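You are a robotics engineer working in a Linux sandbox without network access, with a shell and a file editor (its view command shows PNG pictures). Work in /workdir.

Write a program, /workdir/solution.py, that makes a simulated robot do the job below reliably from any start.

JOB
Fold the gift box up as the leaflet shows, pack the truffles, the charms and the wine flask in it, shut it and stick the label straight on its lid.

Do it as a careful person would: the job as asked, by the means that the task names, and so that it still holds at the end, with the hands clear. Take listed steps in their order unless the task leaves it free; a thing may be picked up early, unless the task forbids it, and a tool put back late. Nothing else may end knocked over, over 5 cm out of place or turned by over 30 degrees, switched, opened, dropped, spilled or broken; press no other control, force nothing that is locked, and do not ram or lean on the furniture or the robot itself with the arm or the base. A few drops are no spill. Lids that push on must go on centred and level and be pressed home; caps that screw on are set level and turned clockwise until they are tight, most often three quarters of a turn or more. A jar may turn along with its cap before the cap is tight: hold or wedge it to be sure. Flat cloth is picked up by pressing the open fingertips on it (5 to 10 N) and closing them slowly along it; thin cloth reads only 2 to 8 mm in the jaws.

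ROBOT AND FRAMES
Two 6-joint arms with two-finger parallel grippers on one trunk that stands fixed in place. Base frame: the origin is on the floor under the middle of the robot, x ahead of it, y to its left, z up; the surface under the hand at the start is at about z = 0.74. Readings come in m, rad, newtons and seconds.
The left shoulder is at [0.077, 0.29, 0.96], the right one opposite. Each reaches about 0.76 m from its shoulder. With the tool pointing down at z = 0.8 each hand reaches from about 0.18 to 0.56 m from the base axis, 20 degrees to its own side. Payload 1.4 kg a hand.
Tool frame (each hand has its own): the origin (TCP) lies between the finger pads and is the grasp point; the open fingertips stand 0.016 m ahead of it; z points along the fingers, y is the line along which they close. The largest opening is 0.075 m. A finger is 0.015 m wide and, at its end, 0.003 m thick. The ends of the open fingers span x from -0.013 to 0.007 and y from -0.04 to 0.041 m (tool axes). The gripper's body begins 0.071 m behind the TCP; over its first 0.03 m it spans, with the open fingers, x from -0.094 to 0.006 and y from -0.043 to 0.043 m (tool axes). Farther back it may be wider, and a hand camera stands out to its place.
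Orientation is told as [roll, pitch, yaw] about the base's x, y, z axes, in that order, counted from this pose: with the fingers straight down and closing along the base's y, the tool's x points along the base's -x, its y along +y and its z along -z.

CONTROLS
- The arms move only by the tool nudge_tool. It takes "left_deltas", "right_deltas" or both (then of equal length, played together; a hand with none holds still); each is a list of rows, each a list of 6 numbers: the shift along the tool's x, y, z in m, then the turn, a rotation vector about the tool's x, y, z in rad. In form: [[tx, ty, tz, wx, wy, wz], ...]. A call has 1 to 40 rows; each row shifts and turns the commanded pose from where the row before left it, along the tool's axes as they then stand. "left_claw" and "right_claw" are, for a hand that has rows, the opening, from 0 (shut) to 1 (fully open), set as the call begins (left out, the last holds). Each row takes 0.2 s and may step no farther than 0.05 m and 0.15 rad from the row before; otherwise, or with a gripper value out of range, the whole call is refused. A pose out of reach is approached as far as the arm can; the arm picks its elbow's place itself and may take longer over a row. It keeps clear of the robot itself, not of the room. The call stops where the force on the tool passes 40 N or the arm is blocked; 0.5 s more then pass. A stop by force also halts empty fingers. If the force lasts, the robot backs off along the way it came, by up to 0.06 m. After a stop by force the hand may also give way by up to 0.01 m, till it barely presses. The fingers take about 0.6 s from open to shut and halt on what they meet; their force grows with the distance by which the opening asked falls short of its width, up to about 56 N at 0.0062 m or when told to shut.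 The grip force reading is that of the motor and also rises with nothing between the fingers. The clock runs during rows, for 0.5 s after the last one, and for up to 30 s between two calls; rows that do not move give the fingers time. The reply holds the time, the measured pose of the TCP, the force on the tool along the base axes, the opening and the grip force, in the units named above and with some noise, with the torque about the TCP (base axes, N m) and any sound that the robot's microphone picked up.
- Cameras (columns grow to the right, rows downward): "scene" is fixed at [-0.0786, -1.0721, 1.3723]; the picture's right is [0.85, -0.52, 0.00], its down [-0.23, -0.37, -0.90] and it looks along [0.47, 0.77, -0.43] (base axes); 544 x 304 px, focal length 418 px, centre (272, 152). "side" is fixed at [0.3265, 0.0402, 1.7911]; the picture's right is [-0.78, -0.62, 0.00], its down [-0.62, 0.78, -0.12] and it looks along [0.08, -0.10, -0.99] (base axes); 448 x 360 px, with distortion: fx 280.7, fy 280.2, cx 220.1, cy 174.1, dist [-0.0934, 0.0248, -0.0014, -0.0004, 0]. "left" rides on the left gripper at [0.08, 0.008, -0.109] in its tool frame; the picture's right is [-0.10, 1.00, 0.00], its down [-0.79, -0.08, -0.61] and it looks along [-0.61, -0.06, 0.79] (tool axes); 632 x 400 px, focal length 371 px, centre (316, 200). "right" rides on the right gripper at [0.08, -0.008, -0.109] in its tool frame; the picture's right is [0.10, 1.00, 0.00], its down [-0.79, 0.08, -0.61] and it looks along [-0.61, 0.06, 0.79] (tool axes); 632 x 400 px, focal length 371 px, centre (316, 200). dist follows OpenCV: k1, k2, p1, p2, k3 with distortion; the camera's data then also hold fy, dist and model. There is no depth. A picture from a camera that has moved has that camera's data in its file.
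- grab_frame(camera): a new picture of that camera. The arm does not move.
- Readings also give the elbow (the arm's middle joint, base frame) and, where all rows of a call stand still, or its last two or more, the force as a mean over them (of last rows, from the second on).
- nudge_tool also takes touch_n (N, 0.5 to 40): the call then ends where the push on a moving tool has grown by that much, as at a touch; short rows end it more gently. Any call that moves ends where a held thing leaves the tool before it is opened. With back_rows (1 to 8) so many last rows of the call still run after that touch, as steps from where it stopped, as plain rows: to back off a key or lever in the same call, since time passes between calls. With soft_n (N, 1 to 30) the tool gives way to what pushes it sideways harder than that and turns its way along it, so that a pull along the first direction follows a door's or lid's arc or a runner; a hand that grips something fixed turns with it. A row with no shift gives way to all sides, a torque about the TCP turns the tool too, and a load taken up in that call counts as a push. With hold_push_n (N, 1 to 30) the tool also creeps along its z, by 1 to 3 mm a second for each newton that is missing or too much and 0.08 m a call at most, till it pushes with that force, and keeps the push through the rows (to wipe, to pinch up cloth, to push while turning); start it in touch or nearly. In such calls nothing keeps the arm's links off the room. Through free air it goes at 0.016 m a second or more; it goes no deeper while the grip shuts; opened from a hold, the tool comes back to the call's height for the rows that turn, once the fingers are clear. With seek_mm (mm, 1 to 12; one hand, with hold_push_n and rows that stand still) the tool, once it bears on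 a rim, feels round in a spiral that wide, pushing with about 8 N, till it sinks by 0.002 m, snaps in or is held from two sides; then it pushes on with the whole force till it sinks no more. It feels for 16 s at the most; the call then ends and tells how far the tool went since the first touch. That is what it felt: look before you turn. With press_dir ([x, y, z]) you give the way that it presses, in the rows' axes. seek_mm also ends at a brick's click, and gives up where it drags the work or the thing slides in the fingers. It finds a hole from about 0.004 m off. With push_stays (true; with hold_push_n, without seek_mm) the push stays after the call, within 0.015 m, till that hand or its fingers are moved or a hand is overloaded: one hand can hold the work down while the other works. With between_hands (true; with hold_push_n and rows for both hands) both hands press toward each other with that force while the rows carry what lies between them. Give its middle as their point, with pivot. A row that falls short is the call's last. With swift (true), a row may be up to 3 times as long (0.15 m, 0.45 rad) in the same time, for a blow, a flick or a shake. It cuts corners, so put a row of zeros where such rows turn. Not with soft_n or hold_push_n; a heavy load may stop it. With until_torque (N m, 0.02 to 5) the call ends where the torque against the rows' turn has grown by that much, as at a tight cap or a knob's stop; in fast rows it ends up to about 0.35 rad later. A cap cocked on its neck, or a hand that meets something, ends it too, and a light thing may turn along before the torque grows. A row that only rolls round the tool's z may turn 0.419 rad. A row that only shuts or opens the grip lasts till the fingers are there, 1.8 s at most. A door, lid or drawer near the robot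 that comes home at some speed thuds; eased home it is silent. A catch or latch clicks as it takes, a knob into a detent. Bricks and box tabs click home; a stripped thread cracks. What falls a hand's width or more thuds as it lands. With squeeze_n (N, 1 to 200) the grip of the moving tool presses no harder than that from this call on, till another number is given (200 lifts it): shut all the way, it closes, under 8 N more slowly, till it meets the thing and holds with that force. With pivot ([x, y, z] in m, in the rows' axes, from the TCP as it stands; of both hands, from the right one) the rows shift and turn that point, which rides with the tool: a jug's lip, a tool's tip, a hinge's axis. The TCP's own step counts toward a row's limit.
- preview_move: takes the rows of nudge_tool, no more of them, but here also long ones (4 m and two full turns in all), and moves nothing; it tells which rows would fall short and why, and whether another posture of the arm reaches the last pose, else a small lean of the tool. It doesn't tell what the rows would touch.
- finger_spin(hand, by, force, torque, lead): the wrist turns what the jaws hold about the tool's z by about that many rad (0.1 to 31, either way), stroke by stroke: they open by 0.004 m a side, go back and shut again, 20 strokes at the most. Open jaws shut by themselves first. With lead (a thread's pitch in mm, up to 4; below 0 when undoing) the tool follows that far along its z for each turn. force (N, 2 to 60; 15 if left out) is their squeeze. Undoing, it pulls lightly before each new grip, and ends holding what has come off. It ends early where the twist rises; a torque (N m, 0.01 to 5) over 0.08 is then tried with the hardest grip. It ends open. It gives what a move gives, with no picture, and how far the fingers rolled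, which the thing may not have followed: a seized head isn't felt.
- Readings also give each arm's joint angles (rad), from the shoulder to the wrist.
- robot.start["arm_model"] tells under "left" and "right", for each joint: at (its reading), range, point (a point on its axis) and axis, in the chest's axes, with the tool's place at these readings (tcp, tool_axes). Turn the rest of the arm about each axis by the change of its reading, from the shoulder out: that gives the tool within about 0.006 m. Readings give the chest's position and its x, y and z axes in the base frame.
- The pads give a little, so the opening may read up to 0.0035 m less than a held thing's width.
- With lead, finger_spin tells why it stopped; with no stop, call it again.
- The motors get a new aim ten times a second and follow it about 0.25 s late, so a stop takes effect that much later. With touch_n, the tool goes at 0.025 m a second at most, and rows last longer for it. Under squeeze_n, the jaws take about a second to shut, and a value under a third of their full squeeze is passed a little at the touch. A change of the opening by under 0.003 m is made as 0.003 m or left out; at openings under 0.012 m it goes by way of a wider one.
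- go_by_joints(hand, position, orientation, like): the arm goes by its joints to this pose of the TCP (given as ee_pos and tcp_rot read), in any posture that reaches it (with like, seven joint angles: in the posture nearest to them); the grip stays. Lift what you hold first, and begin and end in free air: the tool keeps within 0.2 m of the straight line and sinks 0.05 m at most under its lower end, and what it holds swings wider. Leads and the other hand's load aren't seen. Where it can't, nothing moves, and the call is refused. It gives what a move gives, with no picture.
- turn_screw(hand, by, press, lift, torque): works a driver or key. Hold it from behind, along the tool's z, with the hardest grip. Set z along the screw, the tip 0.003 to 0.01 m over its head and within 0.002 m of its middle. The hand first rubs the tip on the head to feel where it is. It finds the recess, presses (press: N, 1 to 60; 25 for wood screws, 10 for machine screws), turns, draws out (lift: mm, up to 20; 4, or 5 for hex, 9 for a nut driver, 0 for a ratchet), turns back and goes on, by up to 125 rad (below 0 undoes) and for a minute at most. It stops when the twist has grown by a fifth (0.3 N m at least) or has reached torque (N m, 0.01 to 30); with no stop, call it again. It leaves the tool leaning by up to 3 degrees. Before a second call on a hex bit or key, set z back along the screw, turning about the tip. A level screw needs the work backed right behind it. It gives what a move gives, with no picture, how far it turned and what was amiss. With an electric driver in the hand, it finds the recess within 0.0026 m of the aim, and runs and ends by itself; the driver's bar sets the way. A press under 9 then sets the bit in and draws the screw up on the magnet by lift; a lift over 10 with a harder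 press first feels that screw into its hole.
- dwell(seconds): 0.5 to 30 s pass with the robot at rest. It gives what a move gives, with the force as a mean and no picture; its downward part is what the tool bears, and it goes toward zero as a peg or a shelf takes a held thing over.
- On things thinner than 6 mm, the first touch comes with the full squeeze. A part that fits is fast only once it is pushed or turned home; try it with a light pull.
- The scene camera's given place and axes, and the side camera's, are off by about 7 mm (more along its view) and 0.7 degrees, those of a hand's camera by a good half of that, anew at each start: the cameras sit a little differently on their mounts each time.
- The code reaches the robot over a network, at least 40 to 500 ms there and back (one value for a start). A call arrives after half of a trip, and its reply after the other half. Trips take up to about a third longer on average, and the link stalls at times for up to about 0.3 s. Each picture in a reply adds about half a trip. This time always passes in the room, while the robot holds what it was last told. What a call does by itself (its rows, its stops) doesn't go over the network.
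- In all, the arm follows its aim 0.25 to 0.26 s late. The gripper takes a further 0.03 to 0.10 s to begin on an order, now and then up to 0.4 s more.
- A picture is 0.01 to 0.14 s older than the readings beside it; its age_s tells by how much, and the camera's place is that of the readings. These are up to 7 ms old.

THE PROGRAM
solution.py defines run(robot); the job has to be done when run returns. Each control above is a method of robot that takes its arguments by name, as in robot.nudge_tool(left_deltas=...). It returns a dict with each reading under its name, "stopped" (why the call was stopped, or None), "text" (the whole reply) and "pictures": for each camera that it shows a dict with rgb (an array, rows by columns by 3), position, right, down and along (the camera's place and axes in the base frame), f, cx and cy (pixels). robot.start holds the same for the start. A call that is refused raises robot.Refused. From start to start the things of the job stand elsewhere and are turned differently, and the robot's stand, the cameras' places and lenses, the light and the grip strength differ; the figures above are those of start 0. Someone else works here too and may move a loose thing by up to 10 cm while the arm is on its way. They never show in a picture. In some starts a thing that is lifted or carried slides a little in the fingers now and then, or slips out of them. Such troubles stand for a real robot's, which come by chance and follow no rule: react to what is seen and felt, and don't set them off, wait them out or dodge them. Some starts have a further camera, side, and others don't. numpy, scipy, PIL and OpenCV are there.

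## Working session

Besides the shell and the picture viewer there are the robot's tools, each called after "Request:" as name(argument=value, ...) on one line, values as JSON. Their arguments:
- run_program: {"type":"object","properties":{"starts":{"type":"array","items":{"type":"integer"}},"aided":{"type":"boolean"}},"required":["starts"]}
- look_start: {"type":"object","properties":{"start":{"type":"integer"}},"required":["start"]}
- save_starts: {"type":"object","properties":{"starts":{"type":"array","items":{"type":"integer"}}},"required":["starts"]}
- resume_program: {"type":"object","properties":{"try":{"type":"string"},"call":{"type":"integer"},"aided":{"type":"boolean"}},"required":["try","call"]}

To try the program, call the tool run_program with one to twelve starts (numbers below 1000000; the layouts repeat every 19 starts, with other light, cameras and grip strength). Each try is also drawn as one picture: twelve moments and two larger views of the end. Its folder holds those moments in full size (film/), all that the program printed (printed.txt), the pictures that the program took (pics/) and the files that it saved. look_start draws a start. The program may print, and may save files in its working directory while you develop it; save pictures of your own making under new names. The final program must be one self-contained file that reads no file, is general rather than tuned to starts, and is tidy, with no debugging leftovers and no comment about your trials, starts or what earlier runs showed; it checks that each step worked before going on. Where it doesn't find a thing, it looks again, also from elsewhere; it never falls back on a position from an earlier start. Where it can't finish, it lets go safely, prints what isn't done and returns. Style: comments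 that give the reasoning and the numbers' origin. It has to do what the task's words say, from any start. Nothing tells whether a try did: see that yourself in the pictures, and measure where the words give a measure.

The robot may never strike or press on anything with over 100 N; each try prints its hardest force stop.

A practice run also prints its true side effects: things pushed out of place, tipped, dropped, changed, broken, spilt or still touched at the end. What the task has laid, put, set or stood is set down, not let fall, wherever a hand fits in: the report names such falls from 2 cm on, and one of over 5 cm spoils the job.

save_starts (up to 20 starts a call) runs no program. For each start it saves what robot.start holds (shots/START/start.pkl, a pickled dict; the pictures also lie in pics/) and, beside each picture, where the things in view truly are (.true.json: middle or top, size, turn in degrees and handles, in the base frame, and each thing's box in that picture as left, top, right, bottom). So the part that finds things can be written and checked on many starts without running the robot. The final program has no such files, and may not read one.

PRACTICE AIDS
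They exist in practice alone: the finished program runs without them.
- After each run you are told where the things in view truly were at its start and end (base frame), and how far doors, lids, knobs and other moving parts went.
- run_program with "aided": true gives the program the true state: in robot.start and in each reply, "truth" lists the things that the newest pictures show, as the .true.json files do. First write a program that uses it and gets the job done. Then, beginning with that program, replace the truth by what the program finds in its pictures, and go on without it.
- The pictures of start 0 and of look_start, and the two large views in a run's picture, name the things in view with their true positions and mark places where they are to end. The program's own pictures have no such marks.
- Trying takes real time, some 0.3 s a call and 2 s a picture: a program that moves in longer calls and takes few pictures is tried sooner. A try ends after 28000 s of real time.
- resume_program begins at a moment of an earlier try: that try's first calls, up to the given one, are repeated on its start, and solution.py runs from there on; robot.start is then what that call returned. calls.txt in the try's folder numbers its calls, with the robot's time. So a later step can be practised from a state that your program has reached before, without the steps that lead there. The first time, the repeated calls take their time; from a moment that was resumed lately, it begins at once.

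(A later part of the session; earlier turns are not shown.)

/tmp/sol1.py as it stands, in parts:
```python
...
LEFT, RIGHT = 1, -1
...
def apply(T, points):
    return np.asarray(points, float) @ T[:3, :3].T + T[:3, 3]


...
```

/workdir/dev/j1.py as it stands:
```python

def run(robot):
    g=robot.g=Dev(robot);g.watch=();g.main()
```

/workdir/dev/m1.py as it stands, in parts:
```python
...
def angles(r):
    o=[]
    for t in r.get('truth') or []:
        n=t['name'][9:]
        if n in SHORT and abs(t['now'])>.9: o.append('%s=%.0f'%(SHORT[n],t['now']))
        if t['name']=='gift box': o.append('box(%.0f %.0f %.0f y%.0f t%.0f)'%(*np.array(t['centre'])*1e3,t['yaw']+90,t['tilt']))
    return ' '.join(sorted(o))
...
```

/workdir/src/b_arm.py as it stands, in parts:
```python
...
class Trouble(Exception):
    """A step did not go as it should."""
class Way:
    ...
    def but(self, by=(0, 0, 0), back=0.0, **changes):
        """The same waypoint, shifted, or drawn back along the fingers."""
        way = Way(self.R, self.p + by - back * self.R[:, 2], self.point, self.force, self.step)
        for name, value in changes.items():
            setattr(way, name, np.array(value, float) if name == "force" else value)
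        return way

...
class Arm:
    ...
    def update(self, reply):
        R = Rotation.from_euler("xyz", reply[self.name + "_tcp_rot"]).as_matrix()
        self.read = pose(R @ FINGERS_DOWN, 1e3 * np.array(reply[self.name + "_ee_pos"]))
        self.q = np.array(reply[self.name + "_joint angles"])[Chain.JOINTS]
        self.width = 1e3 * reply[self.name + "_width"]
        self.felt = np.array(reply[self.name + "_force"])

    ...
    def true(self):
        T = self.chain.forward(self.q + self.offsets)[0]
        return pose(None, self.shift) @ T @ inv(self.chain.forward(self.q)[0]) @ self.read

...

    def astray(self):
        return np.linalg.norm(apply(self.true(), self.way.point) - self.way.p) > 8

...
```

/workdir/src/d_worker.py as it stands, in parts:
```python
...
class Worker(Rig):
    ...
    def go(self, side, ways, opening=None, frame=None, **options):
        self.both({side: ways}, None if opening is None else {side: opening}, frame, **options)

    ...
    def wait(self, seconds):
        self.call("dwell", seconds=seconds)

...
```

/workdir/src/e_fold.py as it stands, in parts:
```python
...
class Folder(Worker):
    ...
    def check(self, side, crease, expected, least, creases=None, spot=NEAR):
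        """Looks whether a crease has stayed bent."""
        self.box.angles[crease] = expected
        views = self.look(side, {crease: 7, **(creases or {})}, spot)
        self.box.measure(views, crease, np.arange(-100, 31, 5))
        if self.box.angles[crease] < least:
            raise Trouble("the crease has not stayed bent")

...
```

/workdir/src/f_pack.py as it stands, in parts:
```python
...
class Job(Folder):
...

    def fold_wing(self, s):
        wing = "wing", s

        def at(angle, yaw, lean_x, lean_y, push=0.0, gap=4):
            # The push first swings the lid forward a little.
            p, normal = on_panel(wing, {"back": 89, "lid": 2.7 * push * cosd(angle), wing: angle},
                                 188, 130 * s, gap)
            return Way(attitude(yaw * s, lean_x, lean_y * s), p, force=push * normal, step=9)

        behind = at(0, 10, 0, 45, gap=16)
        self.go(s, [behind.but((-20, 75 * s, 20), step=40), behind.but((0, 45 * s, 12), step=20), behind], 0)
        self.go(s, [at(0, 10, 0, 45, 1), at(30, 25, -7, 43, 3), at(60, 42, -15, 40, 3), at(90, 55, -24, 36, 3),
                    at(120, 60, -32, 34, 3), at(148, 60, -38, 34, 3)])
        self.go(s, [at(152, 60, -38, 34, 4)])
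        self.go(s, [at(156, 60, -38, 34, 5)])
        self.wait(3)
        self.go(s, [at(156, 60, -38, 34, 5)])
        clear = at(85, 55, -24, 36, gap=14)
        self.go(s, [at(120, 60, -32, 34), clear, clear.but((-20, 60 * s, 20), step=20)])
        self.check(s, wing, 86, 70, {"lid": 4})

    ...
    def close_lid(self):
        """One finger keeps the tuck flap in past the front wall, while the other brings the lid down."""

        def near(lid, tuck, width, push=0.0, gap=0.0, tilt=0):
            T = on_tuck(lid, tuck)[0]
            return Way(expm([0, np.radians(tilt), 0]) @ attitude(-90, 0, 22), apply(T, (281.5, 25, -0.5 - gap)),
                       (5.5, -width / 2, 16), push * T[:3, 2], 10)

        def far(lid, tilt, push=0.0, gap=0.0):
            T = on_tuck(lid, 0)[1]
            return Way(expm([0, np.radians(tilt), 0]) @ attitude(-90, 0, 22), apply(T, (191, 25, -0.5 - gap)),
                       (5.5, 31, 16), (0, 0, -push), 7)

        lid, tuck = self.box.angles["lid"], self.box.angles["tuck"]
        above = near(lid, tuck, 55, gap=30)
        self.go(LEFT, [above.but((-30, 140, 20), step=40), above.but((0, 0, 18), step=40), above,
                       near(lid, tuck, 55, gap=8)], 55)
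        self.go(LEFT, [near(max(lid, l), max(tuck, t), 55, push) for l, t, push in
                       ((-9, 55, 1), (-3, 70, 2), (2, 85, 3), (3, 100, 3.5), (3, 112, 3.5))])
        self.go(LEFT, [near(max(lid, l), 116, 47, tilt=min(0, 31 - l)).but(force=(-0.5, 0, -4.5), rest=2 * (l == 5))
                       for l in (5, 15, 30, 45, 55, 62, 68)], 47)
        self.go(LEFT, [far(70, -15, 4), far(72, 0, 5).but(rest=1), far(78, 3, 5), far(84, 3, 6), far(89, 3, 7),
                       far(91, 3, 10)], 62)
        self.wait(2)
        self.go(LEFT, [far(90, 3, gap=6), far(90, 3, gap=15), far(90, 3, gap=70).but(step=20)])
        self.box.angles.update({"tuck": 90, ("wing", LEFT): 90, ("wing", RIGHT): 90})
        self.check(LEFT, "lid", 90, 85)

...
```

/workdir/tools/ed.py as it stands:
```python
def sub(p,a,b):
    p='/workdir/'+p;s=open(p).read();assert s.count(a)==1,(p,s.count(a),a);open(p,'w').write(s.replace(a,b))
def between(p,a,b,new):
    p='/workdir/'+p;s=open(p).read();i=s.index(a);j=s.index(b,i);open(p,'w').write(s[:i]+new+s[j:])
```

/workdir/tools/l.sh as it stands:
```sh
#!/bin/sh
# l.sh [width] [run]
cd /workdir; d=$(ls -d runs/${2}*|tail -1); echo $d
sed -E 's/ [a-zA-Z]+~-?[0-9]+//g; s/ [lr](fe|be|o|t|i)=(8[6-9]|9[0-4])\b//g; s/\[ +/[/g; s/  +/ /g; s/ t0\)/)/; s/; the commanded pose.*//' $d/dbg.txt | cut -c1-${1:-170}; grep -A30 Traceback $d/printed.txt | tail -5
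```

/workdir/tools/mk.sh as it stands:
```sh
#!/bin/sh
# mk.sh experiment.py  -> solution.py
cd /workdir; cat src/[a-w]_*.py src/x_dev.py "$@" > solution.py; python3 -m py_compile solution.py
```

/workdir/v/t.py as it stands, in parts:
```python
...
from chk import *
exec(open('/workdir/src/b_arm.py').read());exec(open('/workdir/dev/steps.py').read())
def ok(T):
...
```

Request:
resume_program(try="105_start68", call=305, aided=true)

```text
start 68: the program ran to its end; ended at 804 s after 54 calls; force stops 0; side effects: none; picture: runs/108_start68/film.png
truly, at the start (base frame, m): gift box middle [0.414, -0.034, 0.741], turned -122.0 degrees; truffles middle [0.423, 0.36, 0.753], turned -98.0 degrees; gift box inside top [0.418, -0.036, 0.743], turned -122.0 degrees; charms middle [0.339, 0.372, 0.753], turned -98.0 degrees; wine flask middle [0.507, 0.347, 0.755], turned -8.0 degrees; label middle [0.447, -0.316, 0.815], turned -121.0 degrees; label feeder middle [0.484, -0.338, 0.777], turned -121.0 degrees; gift box right inner wall middle [0.307, -0.21, 0.741], turned to 0.0 degrees (shut 90.0, open 0.0); gift tray middle [0.423, 0.36, 0.746], turned -98.0 degrees; gift box right wall top middle [0.327, -0.177, 0.741], turned to 0.0 degrees (shut 90.0, open 0.0); gift box right back ear middle [0.431, -0.18, 0.741], turned to 0.0 degrees (shut 90.0, open 0.0); gift box right outer wall middle [0.347, -0.144, 0.741], turned to -0.0 degrees (shut 90.0, open 0.0); gift box right lid wing middle [0.513, -0.222, 0.741], turned to 0.0 degrees (shut 90.0, open 0.0); gift box right front ear middle [0.277, -0.085, 0.741], turned to -0.0 degrees (shut 90.0, open 0.0); gift box back wall middle [0.493, -0.083, 0.741], turned to -0.0 degrees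 (shut 90.0, open 0.0)
truly, at the end (base frame, m): gift box middle [0.339, 0.007, 0.741], turned -79.0 degrees; truffles middle [0.339, 0.017, 0.751], turned -79.0 degrees; gift box inside top [0.343, 0.008, 0.743], turned -79.0 degrees; charms middle [0.342, 0.005, 0.768], turned -79.0 degrees; wine flask middle [0.339, 0.011, 0.786], turned 11.0 degrees; label middle [0.447, -0.316, 0.815], turned -121.0 degrees; gift box left wall top middle [0.322, 0.096, 0.812], turned to 91.0 degrees (shut 90.0, open 0.0); gift box left outer wall middle [0.322, 0.099, 0.777], turned to 89.6 degrees (shut 90.0, open 0.0); gift box left front ear middle [0.291, 0.089, 0.776], turned to 89.5 degrees (shut 90.0, open 0.0); gift box left lid wing middle [0.326, 0.084, 0.784], turned to 97.7 degrees (shut 90.0, open 0.0); gift box left inner wall middle [0.323, 0.092, 0.777], turned to 88.4 degrees (shut 90.0, open 0.0); gift box left back ear middle [0.352, 0.101, 0.775], turned to 89.5 degrees (shut 90.0, open 0.0); gift box lid middle [0.339, 0.007, 0.81], turned to 91.4 degrees (shut 90.0, open 0.0); gift box front wall middle [0.283, -0.004, 0.777], turned to 89.3 degrees (shut 90.0, open 0.0); gift box tuck flap middle [0.286, -0.003, 0.776], turned to 88.2 degrees (shut 90.0, open 0.0); gift box back wall middle [0.394, 0.018, 0.777], turned to 91.0 degrees (shut 90.0, open 0.0)
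truly, parts that move: gift box right inner wall turns from 90 (shut) to 0 (open) degrees: 0 at the start, -2.5 to 110.1 on the way, 86.4 at the end; gift box right wall top turns from 90 (shut) to 0 (open) degrees: 0 at the start, -2.8 to 99.3 on the way, 92.3 at the end; gift box right back ear turns from 90 (shut) to 0 (open) degrees: 0 at the start, -2.6 to 142.9 on the way, 89.5 at the end; gift box right outer wall turns from 90 (shut) to 0 (open) degrees: -0 at the start, -6.4 to 90.4 on the way, 89.6 at the end; gift box right lid wing turns from 90 (shut) to 0 (open) degrees: 0 at the start, -1.4 to 167.6 on the way, 97.7 at the end; gift box right front ear turns from 90 (shut) to 0 (open) degrees: -0 at the start, -31.4 to 140.9 on the way, 89.5 at the end; gift box back wall turns from 90 (shut) to 0 (open) degrees: -0 at the start, -0 to 140.2 on the way, 91 at the end; gift box left front ear turns from 90 (shut) to 0 (open) degrees: -0 at the start, -30.3 to 145.4 on the way, 89.5 at the end
```

```bash
cd /workdir && tools/l.sh 130 108 | sed -E 's/ B=(89|90|91)//; s/ F=(89|90)//; s/ sh \[.*//; s/ [rl][it][+-][0-9]//g' | head -44
```

```text
runs/108_start68
 c306 R [76 -130 132]>[74 -131 130] F[1 0 1] w0 | box(343 3 y10)
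 c307 R [37 -44 136]>[39 -44 138] F[1 -1 1] w0 | L=-5 b=88 rw=148 box(343 3 y10)
 c308 R [42 -42 136]>[46 -43 139] F[-4 -2 1] w0 | L=-6 b=88 rw=156 box(343 3 y10)
 c309 R [48 -40 136]>[55 -42 141] F[-2 -2 1] w0 | L=-7 b=88 rw=168 box(343 3 y10)
 c311 R [48 -40 136]>[55 -42 142] F[-2 -1 0] w0 | L=-7 b=87 rw=168 box(343 4 y10)
 c312 R [-8 -161 153]>[-9 -162 151] F[0 0 -2] w0 | rw=98 box(343 4 y10)
 c313 R [-30 -150 145]>[-32 -150 143] F[1 1 -1] w75 | rw=98 box(343 4 y10)
 settle off 2.8
 look R v81 q0.93 e(-1.9 3.7 y0.9) rw-13 L+5
704 c305 fold_wing R | box(343 4 y10)
 c316 R [-56 -46 48]>[-58 -45 47] F[-1 -1 2] w28 | b=88 box(343 4 y10)
 c317 R [-56 -46 48]>[-58 -45 47] F[0 0 0] w2 | b=88 box(343 3 y10)
 c318 R [-56 -46 48]>[-59 -47 44] F[2 -4 17] w2 | b=88 box(343 3 y10)
 c319 L [-25 90 10]>[-27 91 11] F[0 -1 2] w8 | b=88 box(343 3 y10)
 c320 L [-45 90 95]>[-44 90 95] F[0 1 -2] w27 | b=90 box(343 4 y10)
 c321 L [-62 110 110]>[-62 110 110] F[2 -1 -1] w27 | b=90 box(343 4 y10)
 c322 L [-30 150 145]>[-31 151 145] F[1 -1 -1] w75 | rw=98 box(343 4 y10)
 look L v83 q0.95 e(0.2 5.3 y0.1) rw-13 L+6
 c325 L [76 130 132]>[76 131 134] F[-1 1 0] w0 | rw=98 box(343 4 y10)
 c326 L [37 44 136]>[40 44 141] F[-3 2 -1] w0 | L=-6 b=89 lw=148 box(343 4 y10)
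 c327 L [42 42 136]>[48 43 144] F[-3 1 0] w0 | L=-6 b=89 lw=156 box(343 4 y10)
 c328 L [48 40 136]>[58 42 145] F[0 0 0] w0 | L=-7 b=89 lw=168 box(343 4 y10)
 c330 L [48 40 136]>[58 42 145] F[-2 2 1] w0 | L=-7 b=86 lw=168 box(343 4 y9)
 c331 L [-8 161 153]>[-6 162 155] F[3 -1 0] w0 | lw=98 rw=98 box(343 4 y9)
 c332 L [-30 150 145]>[-29 150 146] F[0 -1 1] w75 | lw=98 rw=98 box(343 4 y9)
 look L v85 q0.94 e(0.1 5.0 y1.3) rw-13 L+6 lw-12
749 c324 fold_wing L | box(343 4 y9)
 look L v87 q0.96 e(-0.7 5.5 y1.9) rw-13 lw-12 T-4
768 c334 fold_tuck | box(343 4 y9)
 c344 R [-56 -46 48]>[-58 -44 47] F[0 0 0] w2 | lw=98 rw=98 box(343 4 y9)
 c345 R [-56 -88 95]>[-59 -88 93] F[2 2 -1] w27 | b=88 lw=98 rw=98 box(343 4 y9)
 c346 R [-94 -318 170]>[-96 -316 168] F[-2 0 -1] w27 | L=-13 T=49 lw=98 box(343 4 y9)
 c347 L [-30 150 145]>[-30 151 146] F[1 0 0] w75 | L=-13 T=49 lw=98 box(343 4 y9)
 look L v89 q0.99 e(-3.0 4.1 y2.3) rw-13 lw-12 T-9
 c350 L [70 25 223]>[69 27 223] F[3 -1 2] w55 | L=-13 T=49 lw=98 rw=98 box(343 4 y9)
 c351 L [13 25 165]>[14 28 165] F[0 0 7] w55 | L=2 T=115 lw=98 rw=98 box(343 4 y9)
 !! stopped in row 12 (left hand): the held thing left the tool
 c353 L [-42 25 70]>[-44 27 70] F[-3 0 13] w46 | L=73 T=113 lw=98 box(349 4 y9)
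 c354 L [-6 25 73]>[-7 30 72] F[0 1 16] w62 | L=91 T=88 lw=98 box(339 7 y11)
 c356 L [-5 25 145]>[-5 26 144] F[0 1 -2] w63 | L=91 T=88 lw=98 box(339 7 y11)
 c357 L [-30 150 145]>[-30 150 145] F[1 -1 1] w75 | L=91 T=88 lw=98 box(339 7 y11)
 look L v91 q0.99 e(-1.7 2.8 y0.8) rw-8 L-4 lw-8
803 c349 close_lid | box(339 7 y11)
```

```bash
cd /workdir && PYTHONPATH=tools python3 - <<'E'
from ed import *
F='src/f_pack.py'
sub(F,'''at(120, 60, -32, 34, 3), at(148, 60, -38, 34, 3)])
        self.go(s, [at(152, 60, -38, 34, 4)])
        self.go(s, [at(156, 60, -38, 34, 5)])
        self.wait(3)
        self.go(s, [at(156, 60, -38, 34, 5)])''','''at(120, 60, -32, 34, 3), at(148, 60, -38, 34, 3), at(152, 60, -38, 34, 4.2)])
        self.wait(3)''')
sub(F,'''    def fold_wing(self, s):
''','''    def fold_wing(self, s):
        """Bends the wing right over: if it rested under 85 degrees, it would land on the wall."""
''')
sub(F,'self.check(s, wing, 86, 70, {"lid": 4})','self.check(s, wing, 92, 70, {"lid": 4})')
between(F,'''        above = near(lid, tuck, 55, gap=30)''','''        self.wait(2)
        self.go(LEFT, [far(90''','''        if lid < 55:
            above = near(lid, tuck, 55, gap=30)
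            self.go(LEFT, [above.but((-30, 140, 20), step=40), above.but((0, 0, 18), step=40), above,
                           near(lid, tuck, 55, gap=8)], 55)
            self.go(LEFT, [near(max(lid, l), max(tuck, t), 55, push) for l, t, push in
                           ((-9, 55, 1), (-3, 70, 2), (2, 85, 3), (3, 100, 3.5), (3, 112, 3.5))])
            self.box.angles.update(lid=max(lid, 10), tuck=60)       # where they would spring back to
            for turns in ((5, 15, 30, 45), (55, 62, 68)):
                self.go(LEFT, [near(max(lid, l), 116, 47, tilt=min(0, 31 - l))
                               .but(force=(-0.5, 0, -4.5), rest=2 * (l in (5, 45))) for l in turns], 47)
                if self.arm[LEFT].astray(13):
                    raise Trouble("the lid has caught on something")
        else:
            self.go(LEFT, [far(lid, -15, gap=70).but(step=40), far(lid, -15, gap=8)], 62)
        self.go(LEFT, [far(max(lid, l), tilt, push).but(rest=int(l == 72)) for l, tilt, push in
                       ((70, -15, 4), (72, 0, 5), (78, 3, 5), (84, 3, 6), (89, 3, 7), (91, 3, 10))], 62)
''')
sub(F,'''{"tuck": 90, ("wing", LEFT): 90, ("wing", RIGHT): 90}''','''{"tuck": 90}''') if 0 else None
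sub('src/b_arm.py','''    def astray(self):
        return np.linalg.norm(apply(self.true(), self.way.point) - self.way.p) > 8''','''    def astray(self, limit=8):
        return np.linalg.norm(apply(self.true(), self.way.point) - self.way.p) > limit''')
E
tools/mk.sh dev/j1.py && python3 tools/fake.py 9
```

```text
STOP shutting the box shutting the lid: the lid has caught on something
9 t=650 337,-77,2 337,-120,-2 344,-12,-5 342,51,-3 380,-22,21 344,3,8 ([0.0, 0.0], 52, 0, 1) 
     arms-9@lift_fro:1301 shelfL-7@carry:1220/shut:1876 shelfL-7@look:946/work:1854 shelfL-7@fold_win:1788
```

Request:
run_program(starts=[66,80,93,78,81,82], aided=true)

```text
start 66: the program ran to its end; ended at 1076 s after 410 calls; force stops 1, the hardest at 40 N; side effects: none; picture: runs/109_start66/film.png
truly, at the start (base frame, m): gift box middle [0.432, -0.109, 0.741], turned -71.0 degrees; truffles middle [0.419, 0.245, 0.753], turned -94.0 degrees; gift box inside top [0.436, -0.108, 0.743], turned -71.0 degrees; charms middle [0.335, 0.251, 0.753], turned -94.0 degrees; wine flask middle [0.504, 0.239, 0.755], turned -4.0 degrees; label middle [0.365, -0.444, 0.815], turned -109.0 degrees; gift box front wall middle [0.345, -0.139, 0.741], turned to 0.0 degrees (shut 90.0, open 0.0); gift box left inner wall middle [0.364, 0.085, 0.741], turned to 0.0 degrees (shut 90.0, open 0.0); gift box right front ear middle [0.384, -0.248, 0.741], turned to -0.0 degrees (shut 90.0, open 0.0); gift box left wall top middle [0.377, 0.049, 0.741], turned to 0.0 degrees (shut 90.0, open 0.0); gift box left outer wall middle [0.39, 0.013, 0.741], turned to -0.0 degrees (shut 90.0, open 0.0); gift box right outer wall middle [0.475, -0.231, 0.741], turned to -0.0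 degrees (shut 90.0, open 0.0); gift box left front ear middle [0.309, -0.03, 0.741], turned to -0.0 degrees (shut 90.0, open 0.0); gift tray middle [0.419, 0.245, 0.746], turned -94.0 degrees; gift box right wall top middle [0.487, -0.268, 0.741], turned to 0.0 degrees (shut 90.0, open 0.0); gift box left back ear middle [0.48, 0.029, 0.741], turned to 0.0 degrees (shut 90.0, open 0.0)
truly, at the end (base frame, m): gift box middle [0.336, -0.001, 0.741], turned -80.0 degrees; truffles middle [0.335, 0.003, 0.751], turned -80.0 degrees; gift box inside top [0.339, -0.001, 0.743], turned -80.0 degrees; charms middle [0.34, -0.006, 0.768], turned -79.0 degrees; wine flask middle [0.342, -0.002, 0.786], turned 10.0 degrees; label middle [0.365, -0.444, 0.815], turned -109.0 degrees; gift tray middle [0.419, 0.245, 0.746], turned -94.0 degrees; label feeder middle [0.406, -0.458, 0.777], turned -109.0 degrees; gift box left wall top middle [0.32, 0.087, 0.812], turned to 90.7 degrees (shut 90.0, open 0.0); gift box left outer wall middle [0.32, 0.091, 0.777], turned to 89.6 degrees (shut 90.0, open 0.0); gift box left back ear middle [0.35, 0.093, 0.775], turned to 89.5 degrees (shut 90.0, open 0.0); gift box left inner wall middle [0.321, 0.084, 0.777], turned to 88.8 degrees (shut 90.0, open 0.0); gift box left lid wing middle [0.323, 0.08, 0.784], turned to 90.3 degrees (shut 90.0, open 0.0); gift box left front ear middle [0.289, 0.082, 0.776], turned to 89.5 degrees (shut 90.0, open 0.0); gift box lid middle [0.336, -0.001, 0.81], turned to 91.3 degrees (shut 90.0, open 0.0); gift box back wall middle [0.391, 0.008, 0.777], turned to 91.1 degrees (shut 90.0, open 0.0)
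truly, parts that move: gift box front wall turns from 90 (shut) to 0 (open) degrees: 0 at the start, -56 to 147.7 on the way, 89.3 at the end; gift box left inner wall turns from 90 (shut) to 0 (open) degrees: 0 at the start, -0.1 to 112.3 on the way, 88.8 at the end; gift box right front ear turns from 90 (shut) to 0 (open) degrees: -0 at the start, -29.7 to 145.5 on the way, 89.5 at the end; gift box left wall top turns from 90 (shut) to 0 (open) degrees: 0 at the start, 0 to 94.2 on the way, 90.7 at the end; gift box left outer wall turns from 90 (shut) to 0 (open) degrees: -0 at the start, -0.7 to 90.3 on the way, 89.6 at the end; gift box right outer wall turns from 90 (shut) to 0 (open) degrees: -0 at the start, -3.8 to 90.4 on the way, 89.6 at the end; gift box left front ear turns from 90 (shut) to 0 (open) degrees: -0 at the start, -29.2 to 142.8 on the way, 89.5 at the end; gift box right wall top turns from 90 (shut) to 0 (open) degrees: 0 at the start, -0.1 to 99.4 on the way, 92.9 at the end
STOP sticking the label on taking the label: the label has been moved

start 80: the program ran to its end; ended at 884 s after 402 calls; force stops 0; side effects: none; picture: runs/109_start80/film.png
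truly, at the start (base frame, m): gift box middle [0.351, -0.128, 0.741], turned -65.0 degrees; truffles middle [0.426, 0.174, 0.753], turned -98.0 degrees; gift box inside top [0.355, -0.126, 0.743], turned -65.0 degrees; charms middle [0.342, 0.186, 0.753], turned -98.0 degrees; wine flask middle [0.51, 0.162, 0.755], turned -8.0 degrees; label middle [0.375, -0.527, 0.815], turned -105.0 degrees; gift box left inner wall middle [0.263, 0.059, 0.741], turned to 0.0 degrees (shut 90.0, open 0.0); gift box left wall top middle [0.28, 0.024, 0.741], turned to 0.0 degrees (shut 90.0, open 0.0); gift box left outer wall middle [0.296, -0.011, 0.741], turned to -0.0 degrees (shut 90.0, open 0.0); gift box left front ear middle [0.22, -0.062, 0.741], turned to -0.0 degrees (shut 90.0, open 0.0); gift box left back ear middle [0.384, 0.015, 0.741], turned to 0.0 degrees (shut 90.0, open 0.0); gift box front wall middle [0.268, -0.167, 0.741], turned to 0.0 degrees (shut 90.0, open 0.0); gift box left lid wing middle [0.47, 0.048, 0.741], turned to 0.0 degrees (shut 90.0, open 0.0); gift tray middle [0.426, 0.174, 0.746], turned -98.0 degrees; gift box right front ear middle [0.318, -0.271, 0.741], turned to -0.0 degrees (shut 90.0, open 0.0); gift box back wall middle [0.434, -0.089, 0.741], turned to -0.0 degrees (shut 90.0, open 0.0)
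truly, at the end (base frame, m): gift box middle [0.334, -0.072, 0.741], turned -74.0 degrees; truffles middle [0.334, -0.058, 0.751], turned -75.0 degrees; gift box inside top [0.338, -0.071, 0.743], turned -74.0 degrees; charms middle [0.336, -0.076, 0.768], turned -74.0 degrees; wine flask middle [0.331, -0.069, 0.786], turned 16.0 degrees; label middle [0.382, -0.527, 0.815], turned -95.0 degrees; gift box lid middle [0.334, -0.072, 0.81], turned to 91.3 degrees (shut 90.0, open 0.0); gift box right wall top middle [0.359, -0.159, 0.812], turned to 92.5 degrees (shut 90.0, open 0.0); gift box right lid wing middle [0.358, -0.15, 0.784], turned to 92.3 degrees (shut 90.0, open 0.0); gift box front wall middle [0.279, -0.088, 0.777], turned to 89.3 degrees (shut 90.0, open 0.0); gift box tuck flap middle [0.282, -0.087, 0.776], turned to 88.3 degrees (shut 90.0, open 0.0); gift box right front ear middle [0.328, -0.168, 0.776], turned to 89.5 degrees (shut 90.0, open 0.0); gift box right inner wall middle [0.358, -0.155, 0.777], turned to 86.9 degrees (shut 90.0, open 0.0); gift box right outer wall middle [0.36, -0.162, 0.777], turned to 89.6 degrees (shut 90.0, open 0.0); gift box left wall top middle [0.309, 0.014, 0.812], turned to 91.2 degrees (shut 90.0, open 0.0); gift box right back ear middle [0.388, -0.15, 0.775], turned to 89.5 degrees (shut 90.0, open 0.0)
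truly, parts that move: gift box left inner wall turns from 90 (shut) to 0 (open) degrees: 0 at the start, -0.2 to 111.5 on the way, 88.2 at the end; gift box left wall top turns from 90 (shut) to 0 (open) degrees: 0 at the start, -0.3 to 94.9 on the way, 91.2 at the end; gift box left outer wall turns from 90 (shut) to 0 (open) degrees: -0 at the start, -0.3 to 90.4 on the way, 89.6 at the end; gift box left front ear turns from 90 (shut) to 0 (open) degrees: -0 at the start, -25.6 to 145.1 on the way, 89.5 at the end; gift box left back ear turns from 90 (shut) to 0 (open) degrees: 0 at the start, 0 to 127.2 on the way, 89.5 at the end; gift box front wall turns from 90 (shut) to 0 (open) degrees: 0 at the start, -57.7 to 147.6 on the way, 89.3 at the end; gift box left lid wing turns from 90 (shut) to 0 (open) degrees: 0 at the start, -0.3 to 156.3 on the way, 89.2 at the end; gift box right front ear turns from 90 (shut) to 0 (open) degrees: -0 at the start, -25.6 to 144.2 on the way, 89.5 at the end
STOP sticking the label on it isn't seen on the lid

start 93: the program ran to its end; ended at 787 s after 327 calls; force stops 0; side effects: none; picture: runs/109_start93/film.png
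truly, at the start (base frame, m): gift box middle [0.463, -0.119, 0.741], turned -99.0 degrees; truffles middle [0.468, 0.218, 0.753], turned -67.0 degrees; gift box inside top [0.467, -0.12, 0.743], turned -99.0 degrees; charms middle [0.39, 0.184, 0.753], turned -67.0 degrees; wine flask middle [0.547, 0.251, 0.755], turned 23.0 degrees; label middle [0.402, -0.514, 0.815], turned -127.0 degrees; label feeder middle [0.436, -0.539, 0.777], turned -127.0 degrees; gift box left front ear middle [0.391, 0.009, 0.741], turned to -0.0 degrees (shut 90.0, open 0.0); gift box left inner wall middle [0.495, 0.085, 0.741], turned to 0.0 degrees (shut 90.0, open 0.0); gift box left wall top middle [0.489, 0.047, 0.741], turned to 0.0 degrees (shut 90.0, open 0.0); gift box left outer wall middle [0.483, 0.008, 0.741], turned to -0.0 degrees (shut 90.0, open 0.0); gift tray middle [0.468, 0.218, 0.746], turned -67.0 degrees; gift box front wall middle [0.372, -0.105, 0.741], turned to 0.0 degrees (shut 90.0, open 0.0); gift box right inner wall middle [0.431, -0.323, 0.741], turned to 0.0 degrees (shut 90.0, open 0.0); gift box left back ear middle [0.57, -0.019, 0.741], turned to 0.0 degrees (shut 90.0, open 0.0); gift box right wall top middle [0.437, -0.285, 0.741], turned to 0.0 degrees (shut 90.0, open 0.0)
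truly, at the end (base frame, m): gift box middle [0.375, -0.062, 0.741], turned -67.0 degrees; truffles middle [0.46, 0.23, 0.753], turned -72.0 degrees; gift box inside top [0.379, -0.06, 0.743], turned -67.0 degrees; charms middle [0.382, -0.067, 0.751], turned -66.0 degrees; wine flask middle [0.541, 0.255, 0.755], turned 18.0 degrees; label middle [0.402, -0.514, 0.815], turned -127.0 degrees; gift tray middle [0.46, 0.23, 0.746], turned -72.0 degrees; gift box left lid wing middle [0.388, 0.061, 0.867], turned to 0.4 degrees (shut 90.0, open 0.0); gift box right wall top middle [0.41, -0.145, 0.812], turned to 93.3 degrees (shut 90.0, open 0.0); gift box right front ear middle [0.381, -0.157, 0.776], turned to 89.5 degrees (shut 90.0, open 0.0); gift box right outer wall middle [0.411, -0.148, 0.777], turned to 89.6 degrees (shut 90.0, open 0.0); gift box right lid wing middle [0.472, -0.139, 0.867], turned to -0.9 degrees (shut 90.0, open 0.0); gift box right inner wall middle [0.409, -0.142, 0.777], turned to 86.1 degrees (shut 90.0, open 0.0); gift box right back ear middle [0.439, -0.133, 0.776], turned to 89.5 degrees (shut 90.0, open 0.0); gift box tuck flap middle [0.433, -0.038, 0.954], turned to 0.1 degrees (shut 90.0, open 0.0); gift box front wall middle [0.323, -0.084, 0.777], turned to 89.8 degrees (shut 90.0, open 0.0)
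truly, parts that move: gift box left front ear turns from 90 (shut) to 0 (open) degrees: -0 at the start, -27.9 to 146.6 on the way, 89.5 at the end; gift box left inner wall turns from 90 (shut) to 0 (open) degrees: 0 at the start, 0 to 111.5 on the way, 86.1 at the end; gift box left wall top turns from 90 (shut) to 0 (open) degrees: 0 at the start, -0.1 to 94.5 on the way, 93.3 at the end; gift box left outer wall turns from 90 (shut) to 0 (open) degrees: -0 at the start, -0.4 to 90.4 on the way, 89.6 at the end; gift box front wall turns from 90 (shut) to 0 (open) degrees: 0 at the start, -48.5 to 147.1 on the way, 89.8 at the end; gift box right inner wall turns from 90 (shut) to 0 (open) degrees: 0 at the start, -0.1 to 111.5 on the way, 86.1 at the end; gift box left back ear turns from 90 (shut) to 0 (open) degrees: 0 at the start, -0.2 to 129.1 on the way, 89.5 at the end; gift box right wall top turns from 90 (shut) to 0 (open) degrees: 0 at the start, 0 to 99.5 on the way, 93.3 at the end
STOP packing the goods packing the charms: it isn't found

start 78: the program ran to its end; ended at 853 s after 390 calls; force stops 0; side effects: none; picture: runs/109_start78/film.png
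truly, at the start (base frame, m): gift box middle [0.384, 0.037, 0.741], turned -110.0 degrees; truffles middle [0.471, 0.39, 0.753], turned -82.0 degrees; gift box inside top [0.387, 0.036, 0.743], turned -110.0 degrees; charms middle [0.387, 0.378, 0.753], turned -82.0 degrees; wine flask middle [0.555, 0.403, 0.755], turned 8.0 degrees; label middle [0.399, -0.316, 0.815], turned -74.0 degrees; label feeder middle [0.441, -0.304, 0.777], turned -74.0 degrees; gift box left front ear middle [0.339, 0.177, 0.741], turned to -0.0 degrees (shut 90.0, open 0.0); gift box left inner wall middle [0.456, 0.23, 0.741], turned to 0.0 degrees (shut 90.0, open 0.0); gift box left wall top middle [0.442, 0.195, 0.741], turned to 0.0 degrees (shut 90.0, open 0.0); gift box left outer wall middle [0.429, 0.158, 0.741], turned to -0.0 degrees (shut 90.0, open 0.0); gift tray middle [0.471, 0.39, 0.746], turned -82.0 degrees; gift box right inner wall middle [0.312, -0.156, 0.741], turned to 0.0 degrees (shut 90.0, open 0.0); gift box front wall middle [0.298, 0.069, 0.741], turned to 0.0 degrees (shut 90.0, open 0.0); gift box right wall top middle [0.325, -0.12, 0.741], turned to 0.0 degrees (shut 90.0, open 0.0); gift box left back ear middle [0.509, 0.114, 0.741], turned to 0.0 degrees (shut 90.0, open 0.0)
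truly, at the end (base frame, m): gift box middle [0.325, 0.0, 0.741], turned -82.0 degrees; truffles middle [0.326, 0.011, 0.751], turned -83.0 degrees; gift box inside top [0.329, 0.001, 0.743], turned -82.0 degrees; charms middle [0.328, -0.001, 0.768], turned -84.0 degrees; wine flask middle [0.328, 0.005, 0.786], turned 7.0 degrees; label middle [0.341, -0.016, 0.812], turned -81.0 degrees; gift box lid middle [0.325, 0.0, 0.81], turned to 91.5 degrees (shut 90.0, open 0.0); gift box right wall top middle [0.337, -0.089, 0.812], turned to 92.6 degrees (shut 90.0, open 0.0); gift box right lid wing middle [0.338, -0.081, 0.784], turned to 89.2 degrees (shut 90.0, open 0.0); gift box back wall middle [0.38, 0.008, 0.777], turned to 90.9 degrees (shut 90.0, open 0.0); gift box tuck flap middle [0.272, -0.007, 0.776], turned to 88.1 degrees (shut 90.0, open 0.0); gift box front wall middle [0.268, -0.007, 0.777], turned to 89.3 degrees (shut 90.0, open 0.0); gift box left wall top middle [0.313, 0.09, 0.812], turned to 91.0 degrees (shut 90.0, open 0.0); gift box right inner wall middle [0.336, -0.085, 0.777], turned to 86.8 degrees (shut 90.0, open 0.0); gift box right outer wall middle [0.337, -0.092, 0.777], turned to 89.6 degrees (shut 90.0, open 0.0); gift box right back ear middle [0.367, -0.085, 0.775], turned to 89.5 degrees (shut 90.0, open 0.0)
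truly, parts that move: gift box left front ear turns from 90 (shut) to 0 (open) degrees: -0 at the start, -36.6 to 141.6 on the way, 89.5 at the end; gift box left inner wall turns from 90 (shut) to 0 (open) degrees: 0 at the start, 0 to 111.7 on the way, 88.4 at the end; gift box left wall top turns from 90 (shut) to 0 (open) degrees: 0 at the start, 0 to 94.3 on the way, 91 at the end; gift box left outer wall turns from 90 (shut) to 0 (open) degrees: -0 at the start, -0.5 to 90.4 on the way, 89.6 at the end; gift box right inner wall turns from 90 (shut) to 0 (open) degrees: 0 at the start, -5.2 to 110.2 on the way, 86.8 at the end; gift box front wall turns from 90 (shut) to 0 (open) degrees: 0 at the start, -49 to 149.5 on the way, 89.3 at the end; gift box right wall top turns from 90 (shut) to 0 (open) degrees: 0 at the start, -5.8 to 99.4 on the way, 92.6 at the end; gift box left back ear turns from 90 (shut) to 0 (open) degrees: 0 at the start, 0 to 125.2 on the way, 89.5 at the end
STOP sticking the label on it lies 17 mm and 3 degrees off

start 81: the program ran to its end; ended at 1007 s after 395 calls; force stops 0; side effects: none; picture: runs/109_start81/film.png
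truly, at the start (base frame, m): gift box middle [0.393, -0.076, 0.741], turned -113.0 degrees; truffles middle [0.376, 0.262, 0.753], turned 86.0 degrees; gift box inside top [0.397, -0.078, 0.743], turned -113.0 degrees; charms middle [0.461, 0.255, 0.753], turned 86.0 degrees; wine flask middle [0.292, 0.268, 0.755], turned 176.0 degrees; label middle [0.369, -0.493, 0.815], turned -62.0 degrees; gift box front wall middle [0.308, -0.041, 0.741], turned to 0.0 degrees (shut 90.0, open 0.0); gift box right front ear middle [0.265, -0.148, 0.741], turned to -0.0 degrees (shut 90.0, open 0.0); gift box right outer wall middle [0.344, -0.195, 0.741], turned to -0.0 degrees (shut 90.0, open 0.0); gift box right wall top middle [0.329, -0.231, 0.741], turned to 0.0 degrees (shut 90.0, open 0.0); gift box left front ear middle [0.354, 0.065, 0.741], turned to -0.0 degrees (shut 90.0, open 0.0); gift box back wall middle [0.478, -0.112, 0.741], turned to -0.0 degrees (shut 90.0, open 0.0); gift box right back ear middle [0.433, -0.217, 0.741], turned to 0.0 degrees (shut 90.0, open 0.0); gift box right inner wall middle [0.314, -0.267, 0.741], turned to 0.0 degrees (shut 90.0, open 0.0); gift box left outer wall middle [0.443, 0.043, 0.741], turned to -0.0 degrees (shut 90.0, open 0.0); gift tray middle [0.376, 0.262, 0.746], turned 86.0 degrees
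truly, at the end (base frame, m): gift box middle [0.346, -0.014, 0.741], turned -74.0 degrees; truffles middle [0.345, -0.006, 0.751], turned 106.0 degrees; gift box inside top [0.35, -0.013, 0.743], turned -74.0 degrees; charms middle [0.346, -0.01, 0.768], turned 106.0 degrees; wine flask middle [0.348, -0.025, 0.786], turned -164.0 degrees; label middle [0.355, -0.03, 0.812], turned -73.0 degrees; gift tray middle [0.376, 0.265, 0.746], turned 86.0 degrees; label feeder middle [0.407, -0.473, 0.777], turned -62.0 degrees; gift box right wall top middle [0.371, -0.101, 0.812], turned to 93.0 degrees (shut 90.0, open 0.0); gift box right front ear middle [0.341, -0.109, 0.776], turned to 89.5 degrees (shut 90.0, open 0.0); gift box right outer wall middle [0.372, -0.104, 0.777], turned to 89.6 degrees (shut 90.0, open 0.0); gift box right inner wall middle [0.37, -0.097, 0.777], turned to 86.4 degrees (shut 90.0, open 0.0); gift box right lid wing middle [0.371, -0.091, 0.784], turned to 92.8 degrees (shut 90.0, open 0.0); gift box left wall top middle [0.322, 0.073, 0.812], turned to 91.3 degrees (shut 90.0, open 0.0); gift box right back ear middle [0.401, -0.092, 0.775], turned to 89.5 degrees (shut 90.0, open 0.0); gift box left back ear middle [0.351, 0.081, 0.775], turned to 89.5 degrees (shut 90.0, open 0.0)
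truly, parts that move: gift box front wall turns from 90 (shut) to 0 (open) degrees: 0 at the start, -47.6 to 147 on the way, 89.4 at the end; gift box right front ear turns from 90 (shut) to 0 (open) degrees: -0 at the start, -24 to 145.2 on the way, 89.5 at the end; gift box right outer wall turns from 90 (shut) to 0 (open) degrees: -0 at the start, -4.3 to 90.3 on the way, 89.6 at the end; gift box right wall top turns from 90 (shut) to 0 (open) degrees: 0 at the start, 0 to 99.4 on the way, 93 at the end; gift box left front ear turns from 90 (shut) to 0 (open) degrees: -0 at the start, -24 to 145.2 on the way, 89.5 at the end; gift box back wall turns from 90 (shut) to 0 (open) degrees: -0 at the start, -0 to 139.8 on the way, 90.9 at the end; gift box right back ear turns from 90 (shut) to 0 (open) degrees: 0 at the start, -1.9 to 143.8 on the way, 89.5 at the end; gift box right inner wall turns from 90 (shut) to 0 (open) degrees: 0 at the start, -0.1 to 109.1 on the way, 86.4 at the end

start 82: the program ran to its end; ended at 853 s after 398 calls; force stops 0; side effects: none; picture: runs/109_start82/film.png
truly, at the start (base frame, m): gift box middle [0.442, -0.018, 0.741], turned -120.0 degrees; truffles middle [0.465, 0.302, 0.753], turned -85.0 degrees; gift box inside top [0.446, -0.02, 0.743], turned -120.0 degrees; charms middle [0.381, 0.294, 0.753], turned -85.0 degrees; wine flask middle [0.55, 0.309, 0.755], turned 5.0 degrees; label middle [0.477, -0.393, 0.815], turned -118.0 degrees; gift box right front ear middle [0.306, -0.072, 0.741], turned to -0.0 degrees (shut 90.0, open 0.0); gift box front wall middle [0.363, 0.028, 0.741], turned to 0.0 degrees (shut 90.0, open 0.0); gift box right outer wall middle [0.377, -0.129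, 0.741], turned to -0.0 degrees (shut 90.0, open 0.0); gift box right wall top middle [0.358, -0.163, 0.741], turned to 0.0 degrees (shut 90.0, open 0.0); gift box right inner wall middle [0.339, -0.196, 0.741], turned to 0.0 degrees (shut 90.0, open 0.0); gift box left front ear middle [0.421, 0.127, 0.741], turned to -0.0 degrees (shut 90.0, open 0.0); gift box right back ear middle [0.463, -0.163, 0.741], turned to 0.0 degrees (shut 90.0, open 0.0); gift box back wall middle [0.522, -0.064, 0.741], turned to -0.0 degrees (shut 90.0, open 0.0); gift tray middle [0.465, 0.302, 0.746], turned -85.0 degrees; gift box left outer wall middle [0.507, 0.094, 0.741], turned to -0.0 degrees (shut 90.0, open 0.0)
truly, at the end (base frame, m): gift box middle [0.286, 0.04, 0.741], turned -83.0 degrees; truffles middle [0.29, 0.051, 0.751], turned -83.0 degrees; gift box inside top [0.29, 0.04, 0.743], turned -83.0 degrees; charms middle [0.289, 0.039, 0.768], turned -83.0 degrees; wine flask middle [0.289, 0.044, 0.786], turned 6.0 degrees; label middle [0.296, 0.022, 0.812], turned -84.0 degrees; gift box left wall top middle [0.275, 0.13, 0.812], turned to 91.6 degrees (shut 90.0, open 0.0); gift box left outer wall middle [0.275, 0.133, 0.777], turned to 89.6 degrees (shut 90.0, open 0.0); gift box left back ear middle [0.306, 0.133, 0.775], turned to 89.5 degrees (shut 90.0, open 0.0); gift box left inner wall middle [0.276, 0.126, 0.777], turned to 87.8 degrees (shut 90.0, open 0.0); gift box left lid wing middle [0.278, 0.121, 0.784], turned to 92.0 degrees (shut 90.0, open 0.0); gift tray middle [0.467, 0.302, 0.746], turned -85.0 degrees; gift box left front ear middle [0.244, 0.126, 0.776], turned to 89.5 degrees (shut 90.0, open 0.0); label feeder middle [0.515, -0.413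, 0.777], turned -118.0 degrees; gift box right wall top middle [0.296, -0.05, 0.812], turned to 92.7 degrees (shut 90.0, open 0.0); gift box right outer wall middle [0.297, -0.053, 0.777], turned to 89.6 degrees (shut 90.0, open 0.0)
truly, parts that move: gift box right front ear turns from 90 (shut) to 0 (open) degrees: -0 at the start, -27.2 to 146.7 on the way, 89.5 at the end; gift box front wall turns from 90 (shut) to 0 (open) degrees: 0 at the start, -48 to 148.1 on the way, 89.3 at the end; gift box right outer wall turns from 90 (shut) to 0 (open) degrees: -0 at the start, -4.4 to 90.4 on the way, 89.6 at the end; gift box right wall top turns from 90 (shut) to 0 (open) degrees: 0 at the start, 0 to 99.2 on the way, 92.7 at the end; gift box right inner wall turns from 90 (shut) to 0 (open) degrees: 0 at the start, -0.1 to 109.4 on the way, 86.7 at the end; gift box left front ear turns from 90 (shut) to 0 (open) degrees: -0 at the start, -27.2 to 145.6 on the way, 89.5 at the end; gift box right back ear turns from 90 (shut) to 0 (open) degrees: 0 at the start, -1.6 to 141.6 on the way, 89.5 at the end; gift box back wall turns from 90 (shut) to 0 (open) degrees: -0 at the start, -0.1 to 139.7 on the way, 91 at the end
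```

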